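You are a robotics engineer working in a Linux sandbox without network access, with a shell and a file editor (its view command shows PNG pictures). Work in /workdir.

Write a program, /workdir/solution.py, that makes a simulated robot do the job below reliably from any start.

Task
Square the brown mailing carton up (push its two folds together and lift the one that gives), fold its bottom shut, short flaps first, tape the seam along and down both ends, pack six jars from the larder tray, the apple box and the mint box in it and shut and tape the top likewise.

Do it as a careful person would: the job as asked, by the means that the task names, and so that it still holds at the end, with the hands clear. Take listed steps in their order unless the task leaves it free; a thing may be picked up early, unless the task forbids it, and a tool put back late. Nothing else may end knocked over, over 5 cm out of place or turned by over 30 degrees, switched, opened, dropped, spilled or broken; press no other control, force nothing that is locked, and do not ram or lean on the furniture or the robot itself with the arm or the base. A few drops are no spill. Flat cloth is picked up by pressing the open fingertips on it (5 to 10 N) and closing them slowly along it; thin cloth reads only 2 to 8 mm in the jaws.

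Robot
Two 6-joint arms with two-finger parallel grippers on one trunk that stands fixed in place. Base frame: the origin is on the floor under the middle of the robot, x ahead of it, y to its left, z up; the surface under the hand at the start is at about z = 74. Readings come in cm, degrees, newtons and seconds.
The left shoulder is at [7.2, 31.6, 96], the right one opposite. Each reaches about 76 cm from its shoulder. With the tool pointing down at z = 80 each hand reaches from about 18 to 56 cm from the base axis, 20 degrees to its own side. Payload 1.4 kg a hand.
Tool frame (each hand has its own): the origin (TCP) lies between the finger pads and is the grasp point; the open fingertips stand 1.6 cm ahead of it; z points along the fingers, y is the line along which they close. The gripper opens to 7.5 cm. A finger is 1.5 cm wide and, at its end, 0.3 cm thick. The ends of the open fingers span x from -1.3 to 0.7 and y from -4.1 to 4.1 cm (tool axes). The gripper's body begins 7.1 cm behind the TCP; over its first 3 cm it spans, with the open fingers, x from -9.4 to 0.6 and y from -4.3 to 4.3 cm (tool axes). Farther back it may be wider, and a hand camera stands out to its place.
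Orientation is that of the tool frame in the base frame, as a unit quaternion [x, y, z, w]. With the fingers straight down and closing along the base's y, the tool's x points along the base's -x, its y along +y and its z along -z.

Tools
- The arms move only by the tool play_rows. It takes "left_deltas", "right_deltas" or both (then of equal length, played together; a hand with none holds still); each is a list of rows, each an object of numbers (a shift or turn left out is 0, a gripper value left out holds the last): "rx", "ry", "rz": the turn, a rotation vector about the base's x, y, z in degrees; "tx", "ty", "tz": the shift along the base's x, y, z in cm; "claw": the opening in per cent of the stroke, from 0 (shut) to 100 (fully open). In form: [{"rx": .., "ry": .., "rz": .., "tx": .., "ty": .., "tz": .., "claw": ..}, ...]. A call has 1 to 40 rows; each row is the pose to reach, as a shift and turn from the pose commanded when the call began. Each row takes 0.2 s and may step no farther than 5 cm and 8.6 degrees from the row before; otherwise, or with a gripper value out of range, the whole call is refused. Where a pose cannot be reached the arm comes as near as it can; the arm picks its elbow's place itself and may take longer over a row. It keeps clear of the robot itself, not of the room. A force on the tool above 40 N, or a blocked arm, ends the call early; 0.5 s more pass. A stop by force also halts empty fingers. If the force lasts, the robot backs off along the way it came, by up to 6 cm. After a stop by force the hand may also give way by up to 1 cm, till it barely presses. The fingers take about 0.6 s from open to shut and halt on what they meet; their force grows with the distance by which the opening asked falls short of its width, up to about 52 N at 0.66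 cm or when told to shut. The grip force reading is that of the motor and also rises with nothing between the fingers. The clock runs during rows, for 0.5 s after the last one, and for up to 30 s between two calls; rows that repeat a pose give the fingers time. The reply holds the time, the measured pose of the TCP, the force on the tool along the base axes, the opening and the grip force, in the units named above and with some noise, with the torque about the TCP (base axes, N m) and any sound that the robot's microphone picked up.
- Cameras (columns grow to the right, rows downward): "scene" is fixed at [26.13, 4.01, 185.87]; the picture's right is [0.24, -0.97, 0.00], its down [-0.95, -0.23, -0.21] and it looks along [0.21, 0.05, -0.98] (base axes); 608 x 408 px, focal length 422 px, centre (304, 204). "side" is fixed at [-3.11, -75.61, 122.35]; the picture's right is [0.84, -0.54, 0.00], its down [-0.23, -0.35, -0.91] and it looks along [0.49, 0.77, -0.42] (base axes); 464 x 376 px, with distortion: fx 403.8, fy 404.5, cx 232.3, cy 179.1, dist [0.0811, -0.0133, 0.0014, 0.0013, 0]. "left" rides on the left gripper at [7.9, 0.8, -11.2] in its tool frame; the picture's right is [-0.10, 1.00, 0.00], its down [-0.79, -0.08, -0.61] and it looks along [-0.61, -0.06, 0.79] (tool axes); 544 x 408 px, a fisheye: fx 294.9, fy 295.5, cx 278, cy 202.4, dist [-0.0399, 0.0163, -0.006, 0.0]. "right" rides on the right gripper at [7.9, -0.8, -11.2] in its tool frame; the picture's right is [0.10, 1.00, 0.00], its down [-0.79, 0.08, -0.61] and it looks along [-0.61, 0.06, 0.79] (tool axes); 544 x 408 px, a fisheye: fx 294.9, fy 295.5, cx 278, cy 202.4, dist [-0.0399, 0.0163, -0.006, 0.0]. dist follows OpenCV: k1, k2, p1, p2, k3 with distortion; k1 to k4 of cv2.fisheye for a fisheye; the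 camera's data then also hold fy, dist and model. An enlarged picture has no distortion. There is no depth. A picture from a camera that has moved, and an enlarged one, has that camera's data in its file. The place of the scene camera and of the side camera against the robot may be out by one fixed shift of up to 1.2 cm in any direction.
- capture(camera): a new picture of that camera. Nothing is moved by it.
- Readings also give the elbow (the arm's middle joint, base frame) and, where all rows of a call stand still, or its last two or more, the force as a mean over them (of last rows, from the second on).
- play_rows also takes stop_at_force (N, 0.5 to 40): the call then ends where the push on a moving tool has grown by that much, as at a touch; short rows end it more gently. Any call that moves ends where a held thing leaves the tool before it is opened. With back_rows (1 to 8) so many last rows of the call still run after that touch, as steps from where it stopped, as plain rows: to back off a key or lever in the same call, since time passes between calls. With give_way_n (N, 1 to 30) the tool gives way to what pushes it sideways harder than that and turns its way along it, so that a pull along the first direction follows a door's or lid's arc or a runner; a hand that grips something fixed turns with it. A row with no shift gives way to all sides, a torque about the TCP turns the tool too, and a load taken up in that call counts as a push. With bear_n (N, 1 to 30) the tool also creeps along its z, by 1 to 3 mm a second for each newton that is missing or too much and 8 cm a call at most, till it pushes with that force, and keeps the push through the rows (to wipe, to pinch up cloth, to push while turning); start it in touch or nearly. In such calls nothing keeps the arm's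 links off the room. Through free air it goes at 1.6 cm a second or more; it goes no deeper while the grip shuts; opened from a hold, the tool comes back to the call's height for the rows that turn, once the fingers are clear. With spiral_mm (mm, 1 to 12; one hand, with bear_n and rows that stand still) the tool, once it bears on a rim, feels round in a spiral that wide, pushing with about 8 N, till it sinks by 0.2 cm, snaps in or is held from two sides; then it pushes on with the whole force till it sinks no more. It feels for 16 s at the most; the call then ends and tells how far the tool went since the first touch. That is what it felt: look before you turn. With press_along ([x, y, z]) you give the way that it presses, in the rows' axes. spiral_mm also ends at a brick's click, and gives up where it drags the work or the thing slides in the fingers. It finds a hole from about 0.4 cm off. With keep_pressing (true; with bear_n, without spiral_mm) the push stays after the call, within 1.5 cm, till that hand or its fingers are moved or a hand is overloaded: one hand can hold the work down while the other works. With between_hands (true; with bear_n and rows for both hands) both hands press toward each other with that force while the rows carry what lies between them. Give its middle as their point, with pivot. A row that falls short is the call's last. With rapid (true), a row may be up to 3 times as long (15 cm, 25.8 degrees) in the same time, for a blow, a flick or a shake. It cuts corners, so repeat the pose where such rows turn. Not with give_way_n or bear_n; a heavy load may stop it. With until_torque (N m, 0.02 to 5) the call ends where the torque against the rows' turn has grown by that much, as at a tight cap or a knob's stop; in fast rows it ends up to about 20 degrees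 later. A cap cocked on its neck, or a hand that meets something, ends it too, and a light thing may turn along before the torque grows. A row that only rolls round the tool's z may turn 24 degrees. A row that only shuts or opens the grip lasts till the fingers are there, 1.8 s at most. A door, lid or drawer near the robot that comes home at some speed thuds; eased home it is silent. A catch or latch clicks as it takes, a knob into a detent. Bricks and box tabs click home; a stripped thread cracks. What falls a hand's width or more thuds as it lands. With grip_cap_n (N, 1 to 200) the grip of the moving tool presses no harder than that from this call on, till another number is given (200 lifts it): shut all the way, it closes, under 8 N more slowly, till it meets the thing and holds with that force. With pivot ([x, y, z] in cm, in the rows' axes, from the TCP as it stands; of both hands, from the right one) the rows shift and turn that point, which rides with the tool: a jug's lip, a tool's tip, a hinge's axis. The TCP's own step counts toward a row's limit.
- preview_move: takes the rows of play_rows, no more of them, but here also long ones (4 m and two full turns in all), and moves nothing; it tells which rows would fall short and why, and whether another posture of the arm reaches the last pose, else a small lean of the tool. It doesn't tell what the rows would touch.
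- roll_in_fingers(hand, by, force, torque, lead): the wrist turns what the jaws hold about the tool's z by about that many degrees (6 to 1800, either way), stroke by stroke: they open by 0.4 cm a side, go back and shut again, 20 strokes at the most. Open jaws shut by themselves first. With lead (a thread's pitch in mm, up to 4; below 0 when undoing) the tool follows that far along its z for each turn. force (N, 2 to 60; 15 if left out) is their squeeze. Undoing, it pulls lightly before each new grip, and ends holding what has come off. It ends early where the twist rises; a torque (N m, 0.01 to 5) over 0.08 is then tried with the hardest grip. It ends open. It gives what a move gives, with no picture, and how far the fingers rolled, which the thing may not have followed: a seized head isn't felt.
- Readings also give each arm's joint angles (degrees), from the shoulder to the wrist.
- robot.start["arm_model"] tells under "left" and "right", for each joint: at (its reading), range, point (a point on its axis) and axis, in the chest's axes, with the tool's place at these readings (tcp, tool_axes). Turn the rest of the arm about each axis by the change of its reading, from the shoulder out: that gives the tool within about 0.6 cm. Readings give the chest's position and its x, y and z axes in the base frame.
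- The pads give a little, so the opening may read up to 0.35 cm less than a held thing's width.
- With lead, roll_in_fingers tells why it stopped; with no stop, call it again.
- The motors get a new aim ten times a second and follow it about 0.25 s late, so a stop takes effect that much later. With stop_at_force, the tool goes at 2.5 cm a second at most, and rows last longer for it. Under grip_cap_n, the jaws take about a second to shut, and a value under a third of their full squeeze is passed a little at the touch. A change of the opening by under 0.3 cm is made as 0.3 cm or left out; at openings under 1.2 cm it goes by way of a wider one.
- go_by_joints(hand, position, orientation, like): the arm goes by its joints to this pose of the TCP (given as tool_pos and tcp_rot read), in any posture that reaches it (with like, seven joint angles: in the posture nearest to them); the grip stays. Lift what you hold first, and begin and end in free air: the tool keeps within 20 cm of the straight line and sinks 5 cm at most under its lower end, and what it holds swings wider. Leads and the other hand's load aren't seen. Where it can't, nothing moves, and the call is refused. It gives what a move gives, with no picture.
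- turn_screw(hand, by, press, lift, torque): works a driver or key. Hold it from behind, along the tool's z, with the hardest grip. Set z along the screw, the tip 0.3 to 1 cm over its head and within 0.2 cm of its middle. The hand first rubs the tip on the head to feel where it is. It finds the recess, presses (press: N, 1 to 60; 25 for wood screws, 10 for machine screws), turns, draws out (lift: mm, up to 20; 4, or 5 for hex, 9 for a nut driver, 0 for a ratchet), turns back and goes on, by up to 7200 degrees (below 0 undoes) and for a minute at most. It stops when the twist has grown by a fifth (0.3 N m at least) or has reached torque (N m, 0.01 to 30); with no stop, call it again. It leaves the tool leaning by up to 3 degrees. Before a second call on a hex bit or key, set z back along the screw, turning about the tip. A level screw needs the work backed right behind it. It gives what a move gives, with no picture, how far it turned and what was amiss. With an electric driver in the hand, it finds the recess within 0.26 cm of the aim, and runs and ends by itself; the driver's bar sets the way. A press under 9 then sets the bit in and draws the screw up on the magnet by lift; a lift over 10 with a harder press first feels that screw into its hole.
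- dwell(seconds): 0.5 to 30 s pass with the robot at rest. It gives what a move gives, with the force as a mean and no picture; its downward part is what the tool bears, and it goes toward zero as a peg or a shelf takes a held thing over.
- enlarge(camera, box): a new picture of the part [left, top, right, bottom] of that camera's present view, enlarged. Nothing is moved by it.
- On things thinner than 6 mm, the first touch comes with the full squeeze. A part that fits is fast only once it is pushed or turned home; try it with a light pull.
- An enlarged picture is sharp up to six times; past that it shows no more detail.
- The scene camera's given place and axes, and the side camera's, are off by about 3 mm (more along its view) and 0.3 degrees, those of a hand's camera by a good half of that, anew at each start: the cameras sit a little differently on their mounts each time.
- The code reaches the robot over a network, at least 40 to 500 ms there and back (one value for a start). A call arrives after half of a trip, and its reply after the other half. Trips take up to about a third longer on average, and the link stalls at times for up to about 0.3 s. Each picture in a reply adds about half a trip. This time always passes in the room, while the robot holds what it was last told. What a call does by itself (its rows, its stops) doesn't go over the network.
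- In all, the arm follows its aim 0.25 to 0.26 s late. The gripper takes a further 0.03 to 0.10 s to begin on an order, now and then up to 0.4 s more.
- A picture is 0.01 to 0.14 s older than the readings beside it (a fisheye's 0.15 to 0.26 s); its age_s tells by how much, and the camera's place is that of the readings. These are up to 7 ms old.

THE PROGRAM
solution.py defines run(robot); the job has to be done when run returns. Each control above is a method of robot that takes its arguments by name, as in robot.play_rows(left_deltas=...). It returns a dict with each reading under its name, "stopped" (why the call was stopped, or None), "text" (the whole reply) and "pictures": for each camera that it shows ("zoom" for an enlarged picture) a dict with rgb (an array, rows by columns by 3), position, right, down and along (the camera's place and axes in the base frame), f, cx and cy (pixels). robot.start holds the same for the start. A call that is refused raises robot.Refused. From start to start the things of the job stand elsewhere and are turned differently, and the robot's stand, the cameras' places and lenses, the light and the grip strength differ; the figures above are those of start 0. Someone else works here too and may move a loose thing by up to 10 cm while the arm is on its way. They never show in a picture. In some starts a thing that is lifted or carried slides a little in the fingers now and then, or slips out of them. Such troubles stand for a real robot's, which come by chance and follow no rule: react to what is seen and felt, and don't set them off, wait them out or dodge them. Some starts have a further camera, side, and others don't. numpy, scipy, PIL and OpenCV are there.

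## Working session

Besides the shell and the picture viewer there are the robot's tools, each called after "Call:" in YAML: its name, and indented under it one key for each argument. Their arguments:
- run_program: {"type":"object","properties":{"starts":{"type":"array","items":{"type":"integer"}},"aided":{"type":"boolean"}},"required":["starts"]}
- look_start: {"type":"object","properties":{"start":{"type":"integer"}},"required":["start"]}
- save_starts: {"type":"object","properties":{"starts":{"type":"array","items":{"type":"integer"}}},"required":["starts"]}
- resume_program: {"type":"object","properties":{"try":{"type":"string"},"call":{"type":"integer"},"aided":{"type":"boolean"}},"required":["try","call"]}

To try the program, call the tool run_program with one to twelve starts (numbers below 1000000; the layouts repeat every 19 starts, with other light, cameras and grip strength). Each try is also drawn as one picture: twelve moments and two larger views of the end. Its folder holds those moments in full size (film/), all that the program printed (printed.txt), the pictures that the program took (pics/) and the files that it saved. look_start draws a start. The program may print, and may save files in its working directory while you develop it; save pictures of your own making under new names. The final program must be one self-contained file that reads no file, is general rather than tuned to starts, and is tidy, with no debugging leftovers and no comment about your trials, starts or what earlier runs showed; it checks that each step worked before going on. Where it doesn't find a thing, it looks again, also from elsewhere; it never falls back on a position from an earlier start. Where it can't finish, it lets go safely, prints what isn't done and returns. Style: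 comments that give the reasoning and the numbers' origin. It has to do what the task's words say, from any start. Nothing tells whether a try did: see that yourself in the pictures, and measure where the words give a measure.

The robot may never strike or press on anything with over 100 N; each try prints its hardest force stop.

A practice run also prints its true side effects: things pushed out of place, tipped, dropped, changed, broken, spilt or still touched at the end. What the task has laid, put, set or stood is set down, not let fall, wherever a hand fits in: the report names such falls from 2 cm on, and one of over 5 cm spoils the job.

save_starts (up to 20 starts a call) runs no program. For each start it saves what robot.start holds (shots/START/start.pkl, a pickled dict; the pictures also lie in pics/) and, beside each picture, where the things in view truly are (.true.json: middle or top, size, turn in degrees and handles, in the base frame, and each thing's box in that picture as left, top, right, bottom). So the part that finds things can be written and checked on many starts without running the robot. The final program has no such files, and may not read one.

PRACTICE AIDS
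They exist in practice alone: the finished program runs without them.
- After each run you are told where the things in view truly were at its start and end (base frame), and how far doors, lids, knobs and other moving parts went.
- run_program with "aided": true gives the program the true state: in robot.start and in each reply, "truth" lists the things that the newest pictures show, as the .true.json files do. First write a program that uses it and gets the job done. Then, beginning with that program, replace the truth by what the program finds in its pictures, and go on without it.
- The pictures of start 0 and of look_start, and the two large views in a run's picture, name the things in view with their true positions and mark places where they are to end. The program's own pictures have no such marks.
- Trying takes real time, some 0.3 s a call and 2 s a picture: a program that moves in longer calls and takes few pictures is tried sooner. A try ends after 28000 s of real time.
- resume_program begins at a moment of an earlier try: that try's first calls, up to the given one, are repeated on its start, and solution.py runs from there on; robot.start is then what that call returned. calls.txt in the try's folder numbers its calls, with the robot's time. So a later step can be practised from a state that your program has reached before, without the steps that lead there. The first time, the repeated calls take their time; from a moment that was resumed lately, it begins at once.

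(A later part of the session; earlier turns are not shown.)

Call:
run_program:
  starts: [41,42,43,58,65,66]
  aided: true

```text
start 41: the program ran to its end; ended at 1122 s after 499 calls; force stops 0; side effects: none; picture: runs/064_start41/film.png
truly, at the start (base frame, cm): brown mailing carton middle [42.4, 1.3, 74.2], turned -78.0 degrees; jar middle [57.4, 30.7, 77.7], turned -90.0 degrees; brown mailing carton inside top [38.3, 0.4, 81.8], turned -78.0 degrees; jar middle [49.5, 22.3, 77.7], turned -99.0 degrees; jar middle [41.6, 22.3, 77.7], turned -90.0 degrees; jar middle [41.6, 30.7, 77.7], turned -99.0 degrees; jar middle [57.4, 22.3, 77.7], turned -81.0 degrees; jar middle [49.5, 30.7, 77.7], turned -81.0 degrees; apple box middle [48.6, -47.2, 77.6], turned -69.0 degrees; mint box middle [56.0, -47.6, 77.6], turned -59.0 degrees; brown mailing carton back bottom flap middle [37.0, -15.1, 75.1], turned to 0.0 degrees (shut 90.0, open 0.0); brown mailing carton front bottom flap middle [34.0, -0.5, 74.2], turned to 0.0 degrees (shut 90.0, open 0.0); brown mailing carton right bottom flap middle [38.0, -18.5, 74.4], turned to -0.0 degrees (shut 90.0, open 0.0); brown mailing carton left bottom flap middle [33.6, 3.1, 74.8], turned to 0.0 degrees (shut 90.0, open 0.0); brown mailing carton back wall middle [45.4, -13.4, 75.1], turned to 178.0 degrees (shut 90.0, open 0.0); brown mailing carton right wall middle [46.1, -16.9, 74.4], turned to 2.0 degrees (shut 90.0, open 0.0)
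truly, at the end (base frame, cm): brown mailing carton middle [45.4, 3.9, 79.0], turned -46.0 degrees; jar middle [33.8, -1.9, 78.0], turned -36.0 degrees; brown mailing carton inside top [39.9, -1.5, 74.8], turned -46.0 degrees; jar middle [34.0, 3.4, 78.0], turned -155.0 degrees; jar middle [40.1, 4.1, 78.0], turned -115.0 degrees; jar middle [39.5, -1.7, 77.6], turned -120.0 degrees; jar middle [44.3, -0.2, 77.9], turned 146.0 degrees; jar middle [37.6, -6.3, 77.8], turned -165.0 degrees; apple box middle [47.1, -5.5, 78.3], turned -42.0 degrees; mint box middle [42.2, -10.0, 78.3], turned -96.0 degrees; larder tray middle [49.5, 26.5, 74.7], turned -90.0 degrees; red tape gun middle [54.1, -31.8, 76.9], turned 13.0 degrees; brown mailing carton back wall middle [34.7, -7.1, 79.0], turned to 91.7 degrees (shut 90.0, open 0.0); brown mailing carton back top flap middle [37.4, -4.5, 83.8], turned to 90.3 degrees (shut 90.0, open 0.0); brown mailing carton left wall middle [32.3, 6.4, 79.0], turned to 88.3 degrees (shut 90.0, open 0.0); brown mailing carton right top flap middle [45.1, -7.0, 83.4], turned to 90.0 degrees (shut 90.0, open 0.0)
truly, parts that move: brown mailing carton back bottom flap turns from 90 (shut) to 0 (open) degrees: 0 at the start, -12.5 to 90.4 on the way, 90 at the end; brown mailing carton front bottom flap turns from 90 (shut) to 0 (open) degrees: 0 at the start, -1.5 to 90.3 on the way, 90.1 at the end; brown mailing carton right bottom flap turns from 90 (shut) to 0 (open) degrees: -0 at the start, -0 to 108.6 on the way, 89.7 at the end; brown mailing carton left bottom flap turns from 90 (shut) to 0 (open) degrees: 0 at the start, 0 to 104.6 on the way, 89.7 at the end; brown mailing carton back wall turns from 90 (shut) to 0 (open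) degrees: 178 at the start, 45 to 178 on the way, 91.7 at the end; brown mailing carton right wall turns from 90 (shut) to 0 (open) degrees: 2 at the start, 2 to 135 on the way, 88.3 at the end; brown mailing carton right top flap turns from 90 (shut) to 0 (open) degrees: -0 at the start, -0 to 101.3 on the way, 90 at the end; brown mailing carton back top flap turns from 90 (shut) to 0 (open) degrees: 0 at the start, -1.2 to 90.3 on the way, 90.3 at the end
DONE up to 18

start 42: the program ran to its end; ended at 261 s after 131 calls; force stops 1, the hardest at 54 N; side effects: none; picture: runs/064_start42/film.png
truly, at the start (base frame, cm): brown mailing carton middle [46.8, -1.4, 74.2], turned -110.0 degrees; jar middle [54.5, 17.3, 77.7], turned -99.0 degrees; brown mailing carton inside top [42.8, 0.0, 81.8], turned -110.0 degrees; jar middle [54.5, 25.7, 77.7], turned -81.0 degrees; jar middle [62.4, 17.3, 77.7], turned -81.0 degrees; jar middle [62.4, 25.7, 77.7], turned -90.0 degrees; jar middle [46.6, 25.7, 77.7], turned -99.0 degrees; jar middle [46.6, 17.3, 77.7], turned -90.0 degrees; apple box middle [48.8, -52.2, 77.6], turned -100.0 degrees; mint box middle [63.3, -55.7, 77.6], turned -74.0 degrees; brown mailing carton back bottom flap middle [33.6, -12.6, 75.1], turned to 0.0 degrees (shut 90.0, open 0.0); brown mailing carton right bottom flap middle [32.7, -16.0, 74.4], turned to -0.0 degrees (shut 90.0, open 0.0); brown mailing carton back wall middle [41.7, -15.5, 75.1], turned to 178.0 degrees (shut 90.0, open 0.0); brown mailing carton right wall middle [40.5, -18.9, 74.4], turned to 2.0 degrees (shut 90.0, open 0.0); brown mailing carton front bottom flap middle [38.7, 1.5, 74.2], turned to 0.0 degrees (shut 90.0, open 0.0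); brown mailing carton left bottom flap middle [40.2, 4.7, 74.8], turned to 0.0 degrees (shut 90.0, open 0.0)
truly, at the end (base frame, cm): brown mailing carton middle [30.0, -28.3, 86.4], turned -32.0 degrees; jar middle [54.5, 17.3, 77.7], turned -99.0 degrees; brown mailing carton inside top [34.0, -21.8, 90.6], turned -32.0 degrees; jar middle [54.5, 25.7, 77.7], turned -81.0 degrees; jar middle [62.4, 17.3, 77.7], turned -81.0 degrees; jar middle [62.4, 25.7, 77.7], turned -90.0 degrees; jar middle [46.6, 25.7, 77.7], turned -99.0 degrees; jar middle [46.6, 17.3, 77.7], turned -90.0 degrees; apple box middle [48.8, -52.2, 77.6], turned -100.0 degrees; mint box middle [63.3, -55.7, 77.6], turned -74.0 degrees; brown mailing carton front bottom flap middle [30.0, -28.3, 95.0], turned to 0.3 degrees (shut 90.0, open 0.0); brown mailing carton right bottom flap middle [44.4, -28.3, 94.6], turned to 1.4 degrees (shut 90.0, open 0.0); brown mailing carton left bottom flap middle [25.5, -16.7, 94.6], turned to 0.6 degrees (shut 90.0, open 0.0); brown mailing carton front top flap middle [30.0, -28.3, 77.8], turned to 0.9 degrees (shut 90.0, open 0.0); brown mailing carton right wall middle [44.5, -28.4, 86.4], turned to 80.5 degrees (shut 90.0, open 0.0); brown mailing carton left wall middle [25.5, -16.6, 86.4], turned to 80.5 degrees (shut 90.0, open 0.0)
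truly, parts that move: brown mailing carton back bottom flap turns from 90 (shut) to 0 (open) degrees: 0 at the start, -10.6 to 2.5 on the way, 2.1 at the end; brown mailing carton right bottom flap turns from 90 (shut) to 0 (open) degrees: -0 at the start, -0.5 to 2.1 on the way, 1.4 at the end; brown mailing carton back wall turns from 90 (shut) to 0 (open) degrees: 178 at the start, 45 to 178 on the way, 99.5 at the end; brown mailing carton right wall turns from 90 (shut) to 0 (open) degrees: 2 at the start, 2 to 135 on the way, 80.5 at the end; brown mailing carton front bottom flap turns from 90 (shut) to 0 (open) degrees: 0 at the start, 0 to 0.3 on the way, 0.3 at the end; brown mailing carton left bottom flap turns from 90 (shut) to 0 (open) degrees: 0 at the start, 0 to 0.6 on the way, 0.6 at the end; brown mailing carton right top flap turns from 90 (shut) to 0 (open) degrees: -0 at the start, -0 to -0 on the way, -0 at the end; brown mailing carton back top flap turns from 90 (shut) to 0 (open) degrees: 0 at the start, -0.3 to 0 on the way, -0.3 at the end
FAILED 4 stand it bottom up cannot make out the carton

start 43: the program ran to its end; ended at 711 s after 372 calls; force stops 0; side effects: pc gun is still touched; picture: runs/064_start43/film.png
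truly, at the start (base frame, cm): brown mailing carton middle [49.6, 19.0, 74.2], turned -90.0 degrees; jar middle [62.4, 45.7, 77.7], turned -90.0 degrees; brown mailing carton inside top [45.4, 19.0, 81.8], turned -90.0 degrees; jar middle [54.5, 45.7, 77.7], turned -81.0 degrees; jar middle [46.6, 45.7, 77.7], turned -99.0 degrees; jar middle [54.5, 37.3, 77.7], turned -99.0 degrees; jar middle [46.6, 37.3, 77.7], turned -90.0 degrees; jar middle [62.4, 37.3, 77.7], turned -81.0 degrees; apple box middle [47.6, -33.5, 77.6], turned -109.0 degrees; mint box middle [61.1, -35.3, 77.6], turned -93.0 degrees; brown mailing carton back bottom flap middle [40.9, 4.0, 75.1], turned to 0.0 degrees (shut 90.0, open 0.0); brown mailing carton right bottom flap middle [41.3, 0.5, 74.4], turned to -0.0 degrees (shut 90.0, open 0.0); brown mailing carton back wall middle [49.6, 4.0, 75.1], turned to 178.0 degrees (shut 90.0, open 0.0); brown mailing carton front bottom flap middle [41.0, 19.0, 74.2], turned to 0.0 degrees (shut 90.0, open 0.0); brown mailing carton left bottom flap middle [41.4, 22.5, 74.8], turned to 0.0 degrees (shut 90.0, open 0.0); brown mailing carton left wall middle [49.6, 22.5, 74.8], turned to 2.0 degrees (shut 90.0, open 0.0)
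truly, at the end (base frame, cm): brown mailing carton middle [34.3, -9.7, 86.4], turned -49.0 degrees; jar middle [62.4, 45.7, 77.7], turned -90.0 degrees; brown mailing carton inside top [40.1, -4.7, 90.6], turned -49.0 degrees; jar middle [54.5, 45.7, 77.7], turned -81.0 degrees; jar middle [46.6, 45.7, 77.7], turned -99.0 degrees; jar middle [54.5, 37.3, 77.7], turned -99.0 degrees; jar middle [46.6, 37.3, 77.7], turned -90.0 degrees; jar middle [62.4, 37.3, 77.7], turned -81.0 degrees; apple box middle [50.5, -24.9, 76.8], turned 63.0 degrees; mint box middle [61.1, -35.3, 77.6], turned -93.0 degrees; red tape gun middle [30.4, -23.0, 80.7], turned -5.0 degrees; brown mailing carton front bottom flap middle [36.6, -7.7, 93.5], turned to 52.3 degrees (shut 90.0, open 0.0); brown mailing carton right bottom flap middle [45.0, -10.3, 91.0], turned to 87.5 degrees (shut 90.0, open 0.0); brown mailing carton right wall middle [47.5, -13.1, 86.4], turned to 89.4 degrees (shut 90.0, open 0.0); larder tray middle [54.5, 41.5, 74.7], turned -90.0 degrees; brown mailing carton front top flap middle [34.4, -9.7, 77.8], turned to 0.9 degrees (shut 90.0, open 0.0)
truly, parts that move: brown mailing carton back bottom flap turns from 90 (shut) to 0 (open) degrees: 0 at the start, -11.8 to 90.4 on the way, 52.3 at the end; brown mailing carton right bottom flap turns from 90 (shut) to 0 (open) degrees: -0 at the start, -0 to 110.9 on the way, 87.5 at the end; brown mailing carton back wall turns from 90 (shut) to 0 (open) degrees: 178 at the start, 45 to 178 on the way, 90.6 at the end; brown mailing carton front bottom flap turns from 90 (shut) to 0 (open) degrees: 0 at the start, -0.9 to 90.3 on the way, 52.3 at the end; brown mailing carton left bottom flap turns from 90 (shut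) to 0 (open) degrees: 0 at the start, 0 to 107.5 on the way, 87.5 at the end; brown mailing carton left wall turns from 90 (shut) to 0 (open) degrees: 2 at the start, 2 to 102.2 on the way, 89.4 at the end; brown mailing carton left top flap turns from 90 (shut) to 0 (open) degrees: 0 at the start, 0 to 1.4 on the way, 1.2 at the end; brown mailing carton front top flap turns from 90 (shut) to 0 (open) degrees: 0 at the start, 0 to 2 on the way, 0.9 at the end
FAILED 6 tape the bottom the tape does not hold the flaps from end to end

start 58: the program ran to its end; ended at 701 s after 291 calls; force stops 0; side effects: none; picture: runs/064_start58/film.png
truly, at the start (base frame, cm): brown mailing carton middle [49.0, -10.9, 74.2], turned -113.0 degrees; jar middle [46.6, 17.3, 77.7], turned -90.0 degrees; brown mailing carton inside top [45.1, -9.3, 81.9], turned -113.0 degrees; jar middle [62.4, 17.3, 77.7], turned -81.0 degrees; jar middle [62.4, 25.7, 77.7], turned -90.0 degrees; jar middle [46.6, 25.7, 77.7], turned -99.0 degrees; jar middle [54.5, 25.7, 77.7], turned -81.0 degrees; jar middle [54.5, 17.3, 77.7], turned -99.0 degrees; apple box middle [48.6, -54.3, 77.6], turned -89.0 degrees; mint box middle [64.2, -55.4, 77.6], turned -102.0 degrees; brown mailing carton back bottom flap middle [35.2, -21.4, 75.1], turned to 0.0 degrees (shut 90.0, open 0.0); brown mailing carton right bottom flap middle [34.2, -24.8, 74.4], turned to -0.0 degrees (shut 90.0, open 0.0); brown mailing carton front bottom flap middle [41.0, -7.6, 74.2], turned to 0.0 degrees (shut 90.0, open 0.0); brown mailing carton back wall middle [43.2, -24.8, 75.1], turned to 178.0 degrees (shut 90.0, open 0.0); brown mailing carton left bottom flap middle [42.7, -4.5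, 74.9], turned to 0.0 degrees (shut 90.0, open 0.0); brown mailing carton right wall middle [41.8, -28.0, 74.4], turned to 2.0 degrees (shut 90.0, open 0.0)
truly, at the end (base frame, cm): brown mailing carton middle [37.8, -27.5, 86.4], turned -31.0 degrees; jar middle [46.6, 17.3, 77.7], turned -90.0 degrees; brown mailing carton inside top [41.7, -20.9, 90.6], turned -31.0 degrees; jar middle [62.4, 17.3, 77.7], turned -81.0 degrees; jar middle [62.4, 25.7, 77.7], turned -90.0 degrees; jar middle [46.6, 25.7, 77.7], turned -99.0 degrees; jar middle [54.5, 25.7, 77.7], turned -81.0 degrees; jar middle [54.5, 17.3, 77.7], turned -99.0 degrees; apple box middle [48.6, -54.3, 77.6], turned -89.0 degrees; mint box middle [64.2, -55.4, 77.6], turned -102.0 degrees; brown mailing carton front bottom flap middle [39.7, -24.2, 91.2], turned to 90.2 degrees (shut 90.0, open 0.0); brown mailing carton left bottom flap middle [35.5, -17.5, 90.8], turned to 89.9 degrees (shut 90.0, open 0.0); brown mailing carton front top flap middle [37.8, -27.4, 77.8], turned to 1.6 degrees (shut 90.0, open 0.0); brown mailing carton right bottom flap middle [48.4, -24.7, 90.8], turned to 89.9 degrees (shut 90.0, open 0.0); brown mailing carton left wall middle [32.3, -15.4, 86.4], turned to 87.5 degrees (shut 90.0, open 0.0); brown mailing carton back bottom flap middle [44.2, -17.9, 91.2], turned to 90.2 degrees (shut 90.0, open 0.0)
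truly, parts that move: brown mailing carton back bottom flap turns from 90 (shut) to 0 (open) degrees: 0 at the start, -11 to 90.4 on the way, 90.2 at the end; brown mailing carton right bottom flap turns from 90 (shut) to 0 (open) degrees: -0 at the start, -0 to 108.9 on the way, 89.9 at the end; brown mailing carton front bottom flap turns from 90 (shut) to 0 (open) degrees: 0 at the start, -0.9 to 90.3 on the way, 90.2 at the end; brown mailing carton back wall turns from 90 (shut) to 0 (open) degrees: 178 at the start, 45 to 178 on the way, 92.5 at the end; brown mailing carton left bottom flap turns from 90 (shut) to 0 (open) degrees: 0 at the start, 0 to 106.1 on the way, 89.9 at the end; brown mailing carton right wall turns from 90 (shut) to 0 (open) degrees: 2 at the start, 2 to 135 on the way, 87.5 at the end; brown mailing carton back top flap turns from 90 (shut) to 0 (open) degrees: 0.3 at the start, 0.3 to 0.5 on the way, 0.4 at the end; brown mailing carton front top flap turns from 90 (shut) to 0 (open) degrees: 0 at the start, 0 to 1.8 on the way, 1.6 at the end
FAILED 7 turn the carton over the carton does not turn over

start 65: the program ran to its end; ended at 574 s after 265 calls; force stops 0; side effects: none; picture: runs/064_start65/film.png
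truly, at the start (base frame, cm): brown mailing carton middle [35.2, 3.1, 74.2], turned -93.0 degrees; jar middle [31.6, 30.7, 77.7], turned -99.0 degrees; brown mailing carton inside top [31.0, 3.3, 81.8], turned -93.0 degrees; jar middle [39.5, 22.3, 77.7], turned -99.0 degrees; jar middle [47.4, 30.7, 77.7], turned -90.0 degrees; jar middle [31.6, 22.3, 77.7], turned -90.0 degrees; jar middle [39.5, 30.7, 77.7], turned -81.0 degrees; jar middle [47.4, 22.3, 77.7], turned -81.0 degrees; apple box middle [36.4, -50.4, 77.6], turned -95.0 degrees; mint box middle [47.8, -47.2, 77.6], turned -88.0 degrees; brown mailing carton back bottom flap middle [25.7, -11.4, 75.1], turned to 0.0 degrees (shut 90.0, open 0.0); brown mailing carton back wall middle [34.3, -11.9, 75.1], turned to 178.0 degrees (shut 90.0, open 0.0); larder tray middle [39.5, 26.5, 74.7], turned -90.0 degrees; brown mailing carton front bottom flap middle [26.5, 3.6, 74.2], turned to 0.0 degrees (shut 90.0, open 0.0); brown mailing carton left bottom flap middle [27.1, 7.1, 74.8], turned to 0.0 degrees (shut 90.0, open 0.0); brown mailing carton left wall middle [35.4, 6.6, 74.8], turned to 2.0 degrees (shut 90.0, open 0.0)
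truly, at the end (base frame, cm): brown mailing carton middle [47.0, 3.8, 79.0], turned -46.0 degrees; jar middle [35.6, -1.8, 78.0], turned -45.0 degrees; brown mailing carton inside top [41.6, -1.5, 74.8], turned -46.0 degrees; jar middle [36.2, 3.7, 78.0], turned -147.0 degrees; jar middle [42.2, 30.8, 77.7], turned -77.0 degrees; jar middle [39.5, 22.3, 77.7], turned -99.0 degrees; jar middle [47.4, 22.3, 77.7], turned -81.0 degrees; apple box middle [36.4, -50.4, 77.6], turned -95.0 degrees; mint box middle [47.8, -47.2, 77.6], turned -88.0 degrees; jar middle [47.6, 30.7, 77.7], turned -90.0 degrees; red tape gun middle [27.2, -45.3, 76.9], turned 48.0 degrees; larder tray middle [39.5, 26.5, 74.7], turned -90.0 degrees; brown mailing carton left top flap middle [34.0, 6.2, 87.2], turned to 1.1 degrees (shut 90.0, open 0.0); brown mailing carton back top flap middle [36.5, -7.3, 87.6], turned to 1.1 degrees (shut 90.0, open 0.0); brown mailing carton left wall middle [33.9, 6.2, 79.0], turned to 87.8 degrees (shut 90.0, open 0.0); brown mailing carton right top flap middle [49.6, -9.7, 87.2], turned to -0.0 degrees (shut 90.0, open 0.0)
truly, parts that move: brown mailing carton back bottom flap turns from 90 (shut) to 0 (open) degrees: 0 at the start, -11.9 to 90.4 on the way, 90.2 at the end; brown mailing carton back wall turns from 90 (shut) to 0 (open) degrees: 178 at the start, 45 to 178 on the way, 92.2 at the end; brown mailing carton front bottom flap turns from 90 (shut) to 0 (open) degrees: 0 at the start, -1.4 to 90.3 on the way, 90.2 at the end; brown mailing carton left bottom flap turns from 90 (shut) to 0 (open) degrees: 0 at the start, 0 to 100.8 on the way, 89.9 at the end; brown mailing carton left wall turns from 90 (shut) to 0 (open) degrees: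 2 at the start, 2 to 104.7 on the way, 87.8 at the end; brown mailing carton back top flap turns from 90 (shut) to 0 (open) degrees: 0 at the start, 0 to 1.2 on the way, 1.1 at the end; brown mailing carton right top flap turns from 90 (shut) to 0 (open) degrees: -0 at the start, -0 to -0 on the way, -0 at the end; brown mailing carton right wall turns from 90 (shut) to 0 (open) degrees: 2 at the start, 2 to 135 on the way, 87.8 at the end
FAILED 10 pack jar 3 a thing slipped out of the left hand

start 66: the program ran to its end; ended at 530 s after 244 calls; force stops 0; side effects: none; picture: runs/064_start66/film.png
truly, at the start (base frame, cm): jar middle [59.5, 35.7, 77.7], turned -81.0 degrees; brown mailing carton inside top [48.2, 9.7, 81.8], turned -113.0 degrees; jar middle [67.4, 27.3, 77.7], turned -81.0 degrees; jar middle [67.4, 35.7, 77.7], turned -90.0 degrees; jar middle [51.6, 27.3, 77.7], turned -90.0 degrees; jar middle [51.6, 35.7, 77.7], turned -99.0 degrees; jar middle [59.5, 27.3, 77.7], turned -99.0 degrees; apple box middle [52.4, -44.8, 77.6], turned -84.0 degrees; mint box middle [67.8, -44.9, 77.6], turned -117.0 degrees; brown mailing carton right bottom flap middle [37.3, -5.8, 74.4], turned to -0.0 degrees (shut 90.0, open 0.0); brown mailing carton back bottom flap middle [38.3, -2.4, 75.1], turned to 0.0 degrees (shut 90.0, open 0.0); brown mailing carton right wall middle [44.9, -9.0, 74.4], turned to 2.0 degrees (shut 90.0, open 0.0); brown mailing carton back wall middle [46.3, -5.8, 75.1], turned to 178.0 degrees (shut 90.0, open 0.0); brown mailing carton front bottom flap middle [44.1, 11.4, 74.2], turned to 0.0 degrees (shut 90.0, open 0.0); brown mailing carton right top flap middle [52.5, -12.2, 74.4], turned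 to -0.0 degrees (shut 90.0, open 0.0); brown mailing carton back top flap middle [54.2, -9.1, 75.1], turned to 0.0 degrees (shut 90.0, open 0.0)
truly, at the end (base frame, cm): brown mailing carton middle [69.5, 18.3, 82.2], turned -35.0 degrees; jar middle [59.5, 35.7, 77.7], turned -81.0 degrees; brown mailing carton inside top [64.0, 12.7, 78.2], turned -35.0 degrees; jar middle [67.4, 27.3, 77.7], turned -81.0 degrees; jar middle [67.4, 35.7, 77.7], turned -90.0 degrees; jar middle [51.6, 27.3, 77.7], turned -90.0 degrees; jar middle [51.6, 35.7, 77.7], turned -99.0 degrees; jar middle [59.5, 27.4, 77.7], turned -99.0 degrees; apple box middle [52.4, -44.8, 77.6], turned -84.0 degrees; mint box middle [67.8, -44.9, 77.6], turned -117.0 degrees; brown mailing carton left wall middle [56.6, 17.9, 85.7], turned to 88.5 degrees (shut 90.0, open 0.0); brown mailing carton left top flap middle [58.8, 16.4, 93.5], turned to 1.1 degrees (shut 90.0, open 0.0); larder tray middle [59.5, 31.5, 74.7], turned -90.0 degrees; brown mailing carton left bottom flap middle [58.4, 16.7, 80.3], turned to 90.0 degrees (shut 90.0, open 0.0)
truly, parts that move: brown mailing carton right bottom flap turns from 90 (shut) to 0 (open) degrees: -0 at the start, -0 to 108.8 on the way, 90 at the end; brown mailing carton back bottom flap turns from 90 (shut) to 0 (open) degrees: 0 at the start, -10.6 to 90.4 on the way, 90.3 at the end; brown mailing carton right wall turns from 90 (shut) to 0 (open) degrees: 2 at the start, 2 to 135 on the way, 88.5 at the end; brown mailing carton back wall turns from 90 (shut) to 0 (open) degrees: 178 at the start, 45 to 178 on the way, 91.5 at the end; brown mailing carton front bottom flap turns from 90 (shut) to 0 (open) degrees: 0 at the start,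 -1.5 to 90.3 on the way, 90.3 at the end; brown mailing carton right top flap turns from 90 (shut) to 0 (open) degrees: -0 at the start, -0 to -0 on the way, -0 at the end; brown mailing carton back top flap turns from 90 (shut) to 0 (open) degrees: 0 at the start, 0 to 0.6 on the way, 0.6 at the end; brown mailing carton left bottom flap turns from 90 (shut) to 0 (open) degrees: 0 at the start, 0 to 102.9 on the way, 90 at the end
FAILED 7 turn the carton over cannot make out the carton
```

```bash
cd /workdir; cat > log.sh <<'EOF'
#!/bin/bash
# log.sh run [from-regex] [n]
grep -v "^CHECK\|^corner\| fits " runs/$1/log.txt | sed 's/array(//g; s/play_rows STOPPED: stopped in//; s/np.float64//g; s/the force on the tool //; s/ F \[.*//; s/  */ /g; s/\[ /[/g; s/ \]/]/g; s/None/_/g' | cut -c1-${4:-160} | sed -n "/${2:-=====}/,\$p" | head -${3:-150}
EOF
./log.sh 064_start42 "===== 2" 60
```

```text
===== 2 move the tape gun aside call 36 t 50
[36] 50s shift tape gun 16 True 2.65 ('right', [38.1, -48.3, 76.9]), [0., 0., 1.]))
[39] 55s search tape gun fisheye moved [0. -0.] up [0. 0. 1.] | true [56.4 -36.3 76.9] yaw -8 tilt 0 err [0.1 -0.4 0.]
===== 3 square the carton up call 50 t 78
[53] 88s C L at (44.8 -9.7 70) moved [-0.7 0. 0.] -0 s 26/0.22 A [0, 0, 0, 0] sk -88 | err [-0.3 -0.7] 0 A [0, 0, 0, 0] sk -88 bad 0.1
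[60] 96s C L at (44.4 -15.9 76) moved [0.5 0. 0.2] 1 s 27/0.22 A [0, 0, 0, 0] sk -88 | err [-0.2 -0.7] 0 A [0, 0, 0, 0] sk -88 bad 0.1
[63] 102s C L at (44.6 -15.3 76) moved [0.6 0. 0.] -0 s 31/0.19 A [0, 0, 0, 0] sk -88 | err [-0.1 -0.1] 0 A [0, 0, 0, _] sk -88 bad 0.1
[76] 118s shrunk {'left': (-0.3613413069299014), 'right': (0.27624659092509773)} 36.55 0.87
[81] 126s C L at (46.5 -8.3 76) moved [-0.2 0. -0.2] -0 s 24/0.25 A [0, 0, 0, 0] sk 0 | err [-0.2 -0.6] 0 A [0, 0, 0, _] sk 0 bad 0.2
[91] 154s C L at (45.6 -10.7 77) moved [-2.6 0. 0.3] 0 s 28/0.23 A [0, 0, 0, 0] sk 0 | err [-0.1 -0.2] -0 A [_, 0, 0, _] sk 2 bad 0.0
===== 4 stand it bottom up call 92 t 159
 [93] LIMIT left room 0.2 at row 20/27 [27.58 4.43 94.79] [57. -21. 175. -51. 89. -76.]
[94] 165s C L at (45.6 -10.7 77) moved [-0. 0. 0.] 0 s 32/0.27 A [0, 0, 0, 0] sk 0 | err [-0.1 -0.2] 0 A [0, 0, 0, 0] sk 2 bad 0.1
[102] 188s C L at (43.2 -4.7 130) moved [-0.4 -2.5 -4.5] 0 s 7/0.06 A [0, 0, 0, 0] sk 0 | err [0. 0.] 0 A [_, 0, _, 0] sk 0 bad 17.0
[103] 188s C L at (43.2 -4.7 130) moved [0. -0. -0.1] 0 s 6/0.05 A [0, 0, 0, 0] sk 0 | err [0. 0.] 0 A [_, 0, _, 0] sk 0 bad 17.0
[103] 188s MISHAP the carton does not stand where it should
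[104] 188s C L at (43.2 -4.6 130) moved [0. -0. -0.] 0 s 7/0.06 A [0, 0, 0, 0] sk 0 | err [0. 0.] 0 A [_, 0, _, 0] sk 0 bad 17.0
 [105] row 29 (left hand): passed its limit at 54 N (the reading
[105] 203s MISHAP an arm ran into something
 [110] LIMIT left room -0.1 at row 2/3 [29.82 -8.65 104.92] [80. 28. 103. -37. 177. -65.]
[112] 215s C L at (38.5 -16.8 136) moved [-6.2 0. 11.5] 6 s 1/0.01 A [0, 0, 0, 0] sk 4 | err [4.5 8.9] -31 A [1, 0, 2, 0] sk -14 bad 17.0
[112] 215s MISHAP cannot make out the carton
[113] 215s C L at (38.5 -16.8 136) moved [-6.2 0. 11.5] 6 s 1/0.01 A [0, 0, 0, 0] sk 4 | err [4.5 8.9] -31 A [1, 0, 2, 0] sk -14 bad 17.0
[113] 215s MISHAP cannot make out the carton
[114] 215s C L at (38.5 -16.8 137) moved [-6.2 0. 11.5] 6 s 0/0.00 A [0, 0, 0, 0] sk 4 | err [4.5 8.9] -30 A [1, 0, 2, 0] sk -14 bad 17.0
[114] 215s MISHAP cannot make out the carton
FAILED 4 stand it bottom up cannot make out the carton
[116] T : C [28.7, -30.2, 86.4] yaw -40 tilt 90; backB=2; frontB=0; frontT=1; leftB=1; rightB=-0; rightW=85
[117] 215s C L at (38.5 -16.8 136) moved [-6.2 0. 11.5] 6 s 1/0.01 A [0, 0, 0, 0] sk 4 | err [4.5 8.9] -31 A [1, 0, 2, 0] sk -14 bad 17.0
[117] 215s MISHAP cannot make out the carton
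[117] 215s shift tape gun 13 True 2.65 ('right', [58.2, -37.1, 76.9]), [0., 0., 1.]))
[119] 236s search tape gun fisheye moved [0.2 0.] up [0. 0. 1.] | true [36.6 -49.2 76.9] yaw 40 tilt 0 err [0.4 0. 0.]
[131] 261s search tape gun scene moved [0.3 -0.1] up [0. 0. 1.] 
```

```bash
cd /workdir && ./log.sh 064_start65 "===== 10" 40; echo; ./log.sh 064_start66 "===== 7" 40
```

```text
===== 10 pack jar 3 call 242 t 540
[244] 544s search jar 6 fisheye moved [-0.4 0.4] up [0. 0. 1.] | true [38.2 31.6 77.7] yaw -81 tilt 0 err [-0.2 0. 0.]
[249] 551s C U at (40.7 -1.4 134) moved [0. -0. 0.] -0 s 19/0.12 A [0, 0, 0, 0] sk 0 | err [0.2 -0.5] -0 A [1, _, 0, _] sk 2 bad 0.0
 [250] row 4 (left hand): the held thing left the tool; the commanded pose is now the 
 [250] | heard: thud
[250] 554s MISHAP a thing slipped out of the left hand
[251] 556s MISHAP a thing slipped out of the left hand
[252] 557s MISHAP a thing slipped out of the left hand
[253] 558s MISHAP a thing slipped out of the left hand
[254] 560s MISHAP a thing slipped out of the left hand
FAILED 10 pack jar 3 a thing slipped out of the left hand
[256] T : C [47.0, 3.8, 79.0] yaw -46 tilt 90; frontT=0; leftB=90; leftT=1; leftW=88; red tape gun [27.2, -45.3, 76.9] yaw 48 tilt 0
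[257] 562s MISHAP a thing slipped out of the left hand
[257] 562s shift tape gun 9 True 2.65 ('right', [41.6, -29.3, 76.9]), [0., 0., 1.]))
[258] 564s MISHAP a thing slipped out of the left hand
[259] 566s MISHAP a thing slipped out of the left hand

===== 7 turn the carton over call 207 t 448
 [209] LIMIT right room -35.3 at row 20/22 [53.92 -21.51 91.79] [-4. 71. 21. 100. 35. -41.]
[210] 457s C ST at (45.2 -4.6 139) moved [0. 0. 0.] 0 s 48/0.31 A [90, 90, 90, 90] sk -2 | err [-0.1 -0.3] -0 A [90, 90, _, _] sk -2 bad 0.1
 [211] LIMIT right room -24.5 at row 0/3 [53.6 -20.05 89.84] [-3. 73. 21. 96. 34. -39.]
 [212] LIMIT right room -0.2 at row 0/3 [52.57 -16.8 85.93] [1. 73. 28. 85. 33. -33.]
 [214] LIMIT right room -12.0 at row 6/7 [51.82 -16.14 92.63] [2. 69. 21. 100. 30. -30.]
[222] 480s C U at (40.8 11.4 90) moved [16.2 2.8 -4.7] -25 s 4/0.04 A [0, 0, 0, 0] sk 0 | err [-24.5 -0.] -55 A [1, _, _, _] sk 2 bad 6.9
[223] 480s C U at (40.8 11.3 90) moved [-0.1 -0. 0.] -0 s -1/-0.00 A [0, 0, 0, 0] sk 0 | err [-24.4 -0.1] -55 A [1, _, _, _] sk 2 bad 6.9
[223] 480s MISHAP cannot make out the carton
[224] 480s C U at (40.8 11.3 90) moved [-0. 0. 0.] -0 s -0/-0.00 A [0, 0, 0, 0] sk 0 | err [-24.5 -0.1] -55 A [1, _, _, _] sk 2 bad 6.9
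[224] 480s MISHAP cannot make out the carton
[225] 480s C U at (40.8 11.3 90) moved [-0. -0. 0.] -0 s -1/-0.00 A [0, 0, 0, 0] sk 0 | err [-24.4 -0.1] -55 A [1, _, _, _] sk 2 bad 6.9
[225] 480s MISHAP cannot make out the carton
[226] 480s C U at (40.8 11.3 90) moved [-0. -0. 0.] -0 s -1/-0.00 A [0, 0, 0, 0] sk 0 | err [-24.5 -0.1] -55 A [1, _, _, _] sk 2 bad 6.9
[226] 480s MISHAP cannot make out the carton
[227] 480s C U at (40.9 -8.4 90) moved [-19.8 0.1 0.] -0 s 1/0.01 A [0, 0, 0, 0] sk 0 | err [-24.4 -19.8] -55 A [1, _, _, _] sk 2 bad 6.9
[227] 480s MISHAP cannot make out the carton
FAILED 7 turn the carton over cannot make out the carton
[229] T : C [69.5, 18.3, 82.2] yaw -35 tilt 90; leftB=90; leftT=1; leftW=88; red tape gun [38.3, -42.8, 76.9] yaw 59 tilt 0
[230] 480s C U at (40.9 -3.8 90) moved [-15.2 -0. 0.] 0 s -2/-0.01 A [0, 0, 0, 0] sk 0 | err [-24.3 -15.2] -55 A [1, _, _, _] sk 2 bad 6.9
[230] 480s MISHAP cannot make out the carton
[230] 480s shift tape gun 10 True 2.65 ('right', [67.3, -30.5, 76.9]), [0., 0., 1.]))
[232] 503s search tape gun fisheye moved [0.2 0.1] up [0. 0. 1.] | true [37.9 -43. 76.9] yaw 59 tilt 0 err [0. -0. 0.]
[244] 529s search tape gun scene moved [-0.3 -0.1] up [0. 0. 1.] 
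```

```bash
cd /workdir && wc -l src/* && cat log.sh build.sh
```

```text
   320 src/a_base.py
   283 src/b_robot.py
   112 src/c_see.py
   177 src/c_things.py
   115 src/d_calib.py
   272 src/dev.py
   313 src/e_world.py
   123 src/e_xfit.py
    77 src/f_plan.py
   100 src/g_strip.py
   287 src/h_bench.py
   583 src/i_job.py
  2762 total
#!/bin/bash
# log.sh run [from-regex] [n]
grep -v "^CHECK\|^corner\| fits " runs/$1/log.txt | sed 's/array(//g; s/play_rows STOPPED: stopped in//; s/np.float64//g; s/the force on the tool //; s/ F \[.*//; s/  */ /g; s/\[ /[/g; s/ \]/]/g; s/None/_/g' | cut -c1-${4:-160} | sed -n "/${2:-=====}/,\$p" | head -${3:-150}
#!/bin/bash
# build.sh exp/file.py : dev build
cd /workdir; cat src/[a-z]_*.py src/dev.py $1 > solution.py; python3 -m py_compile solution.py
```

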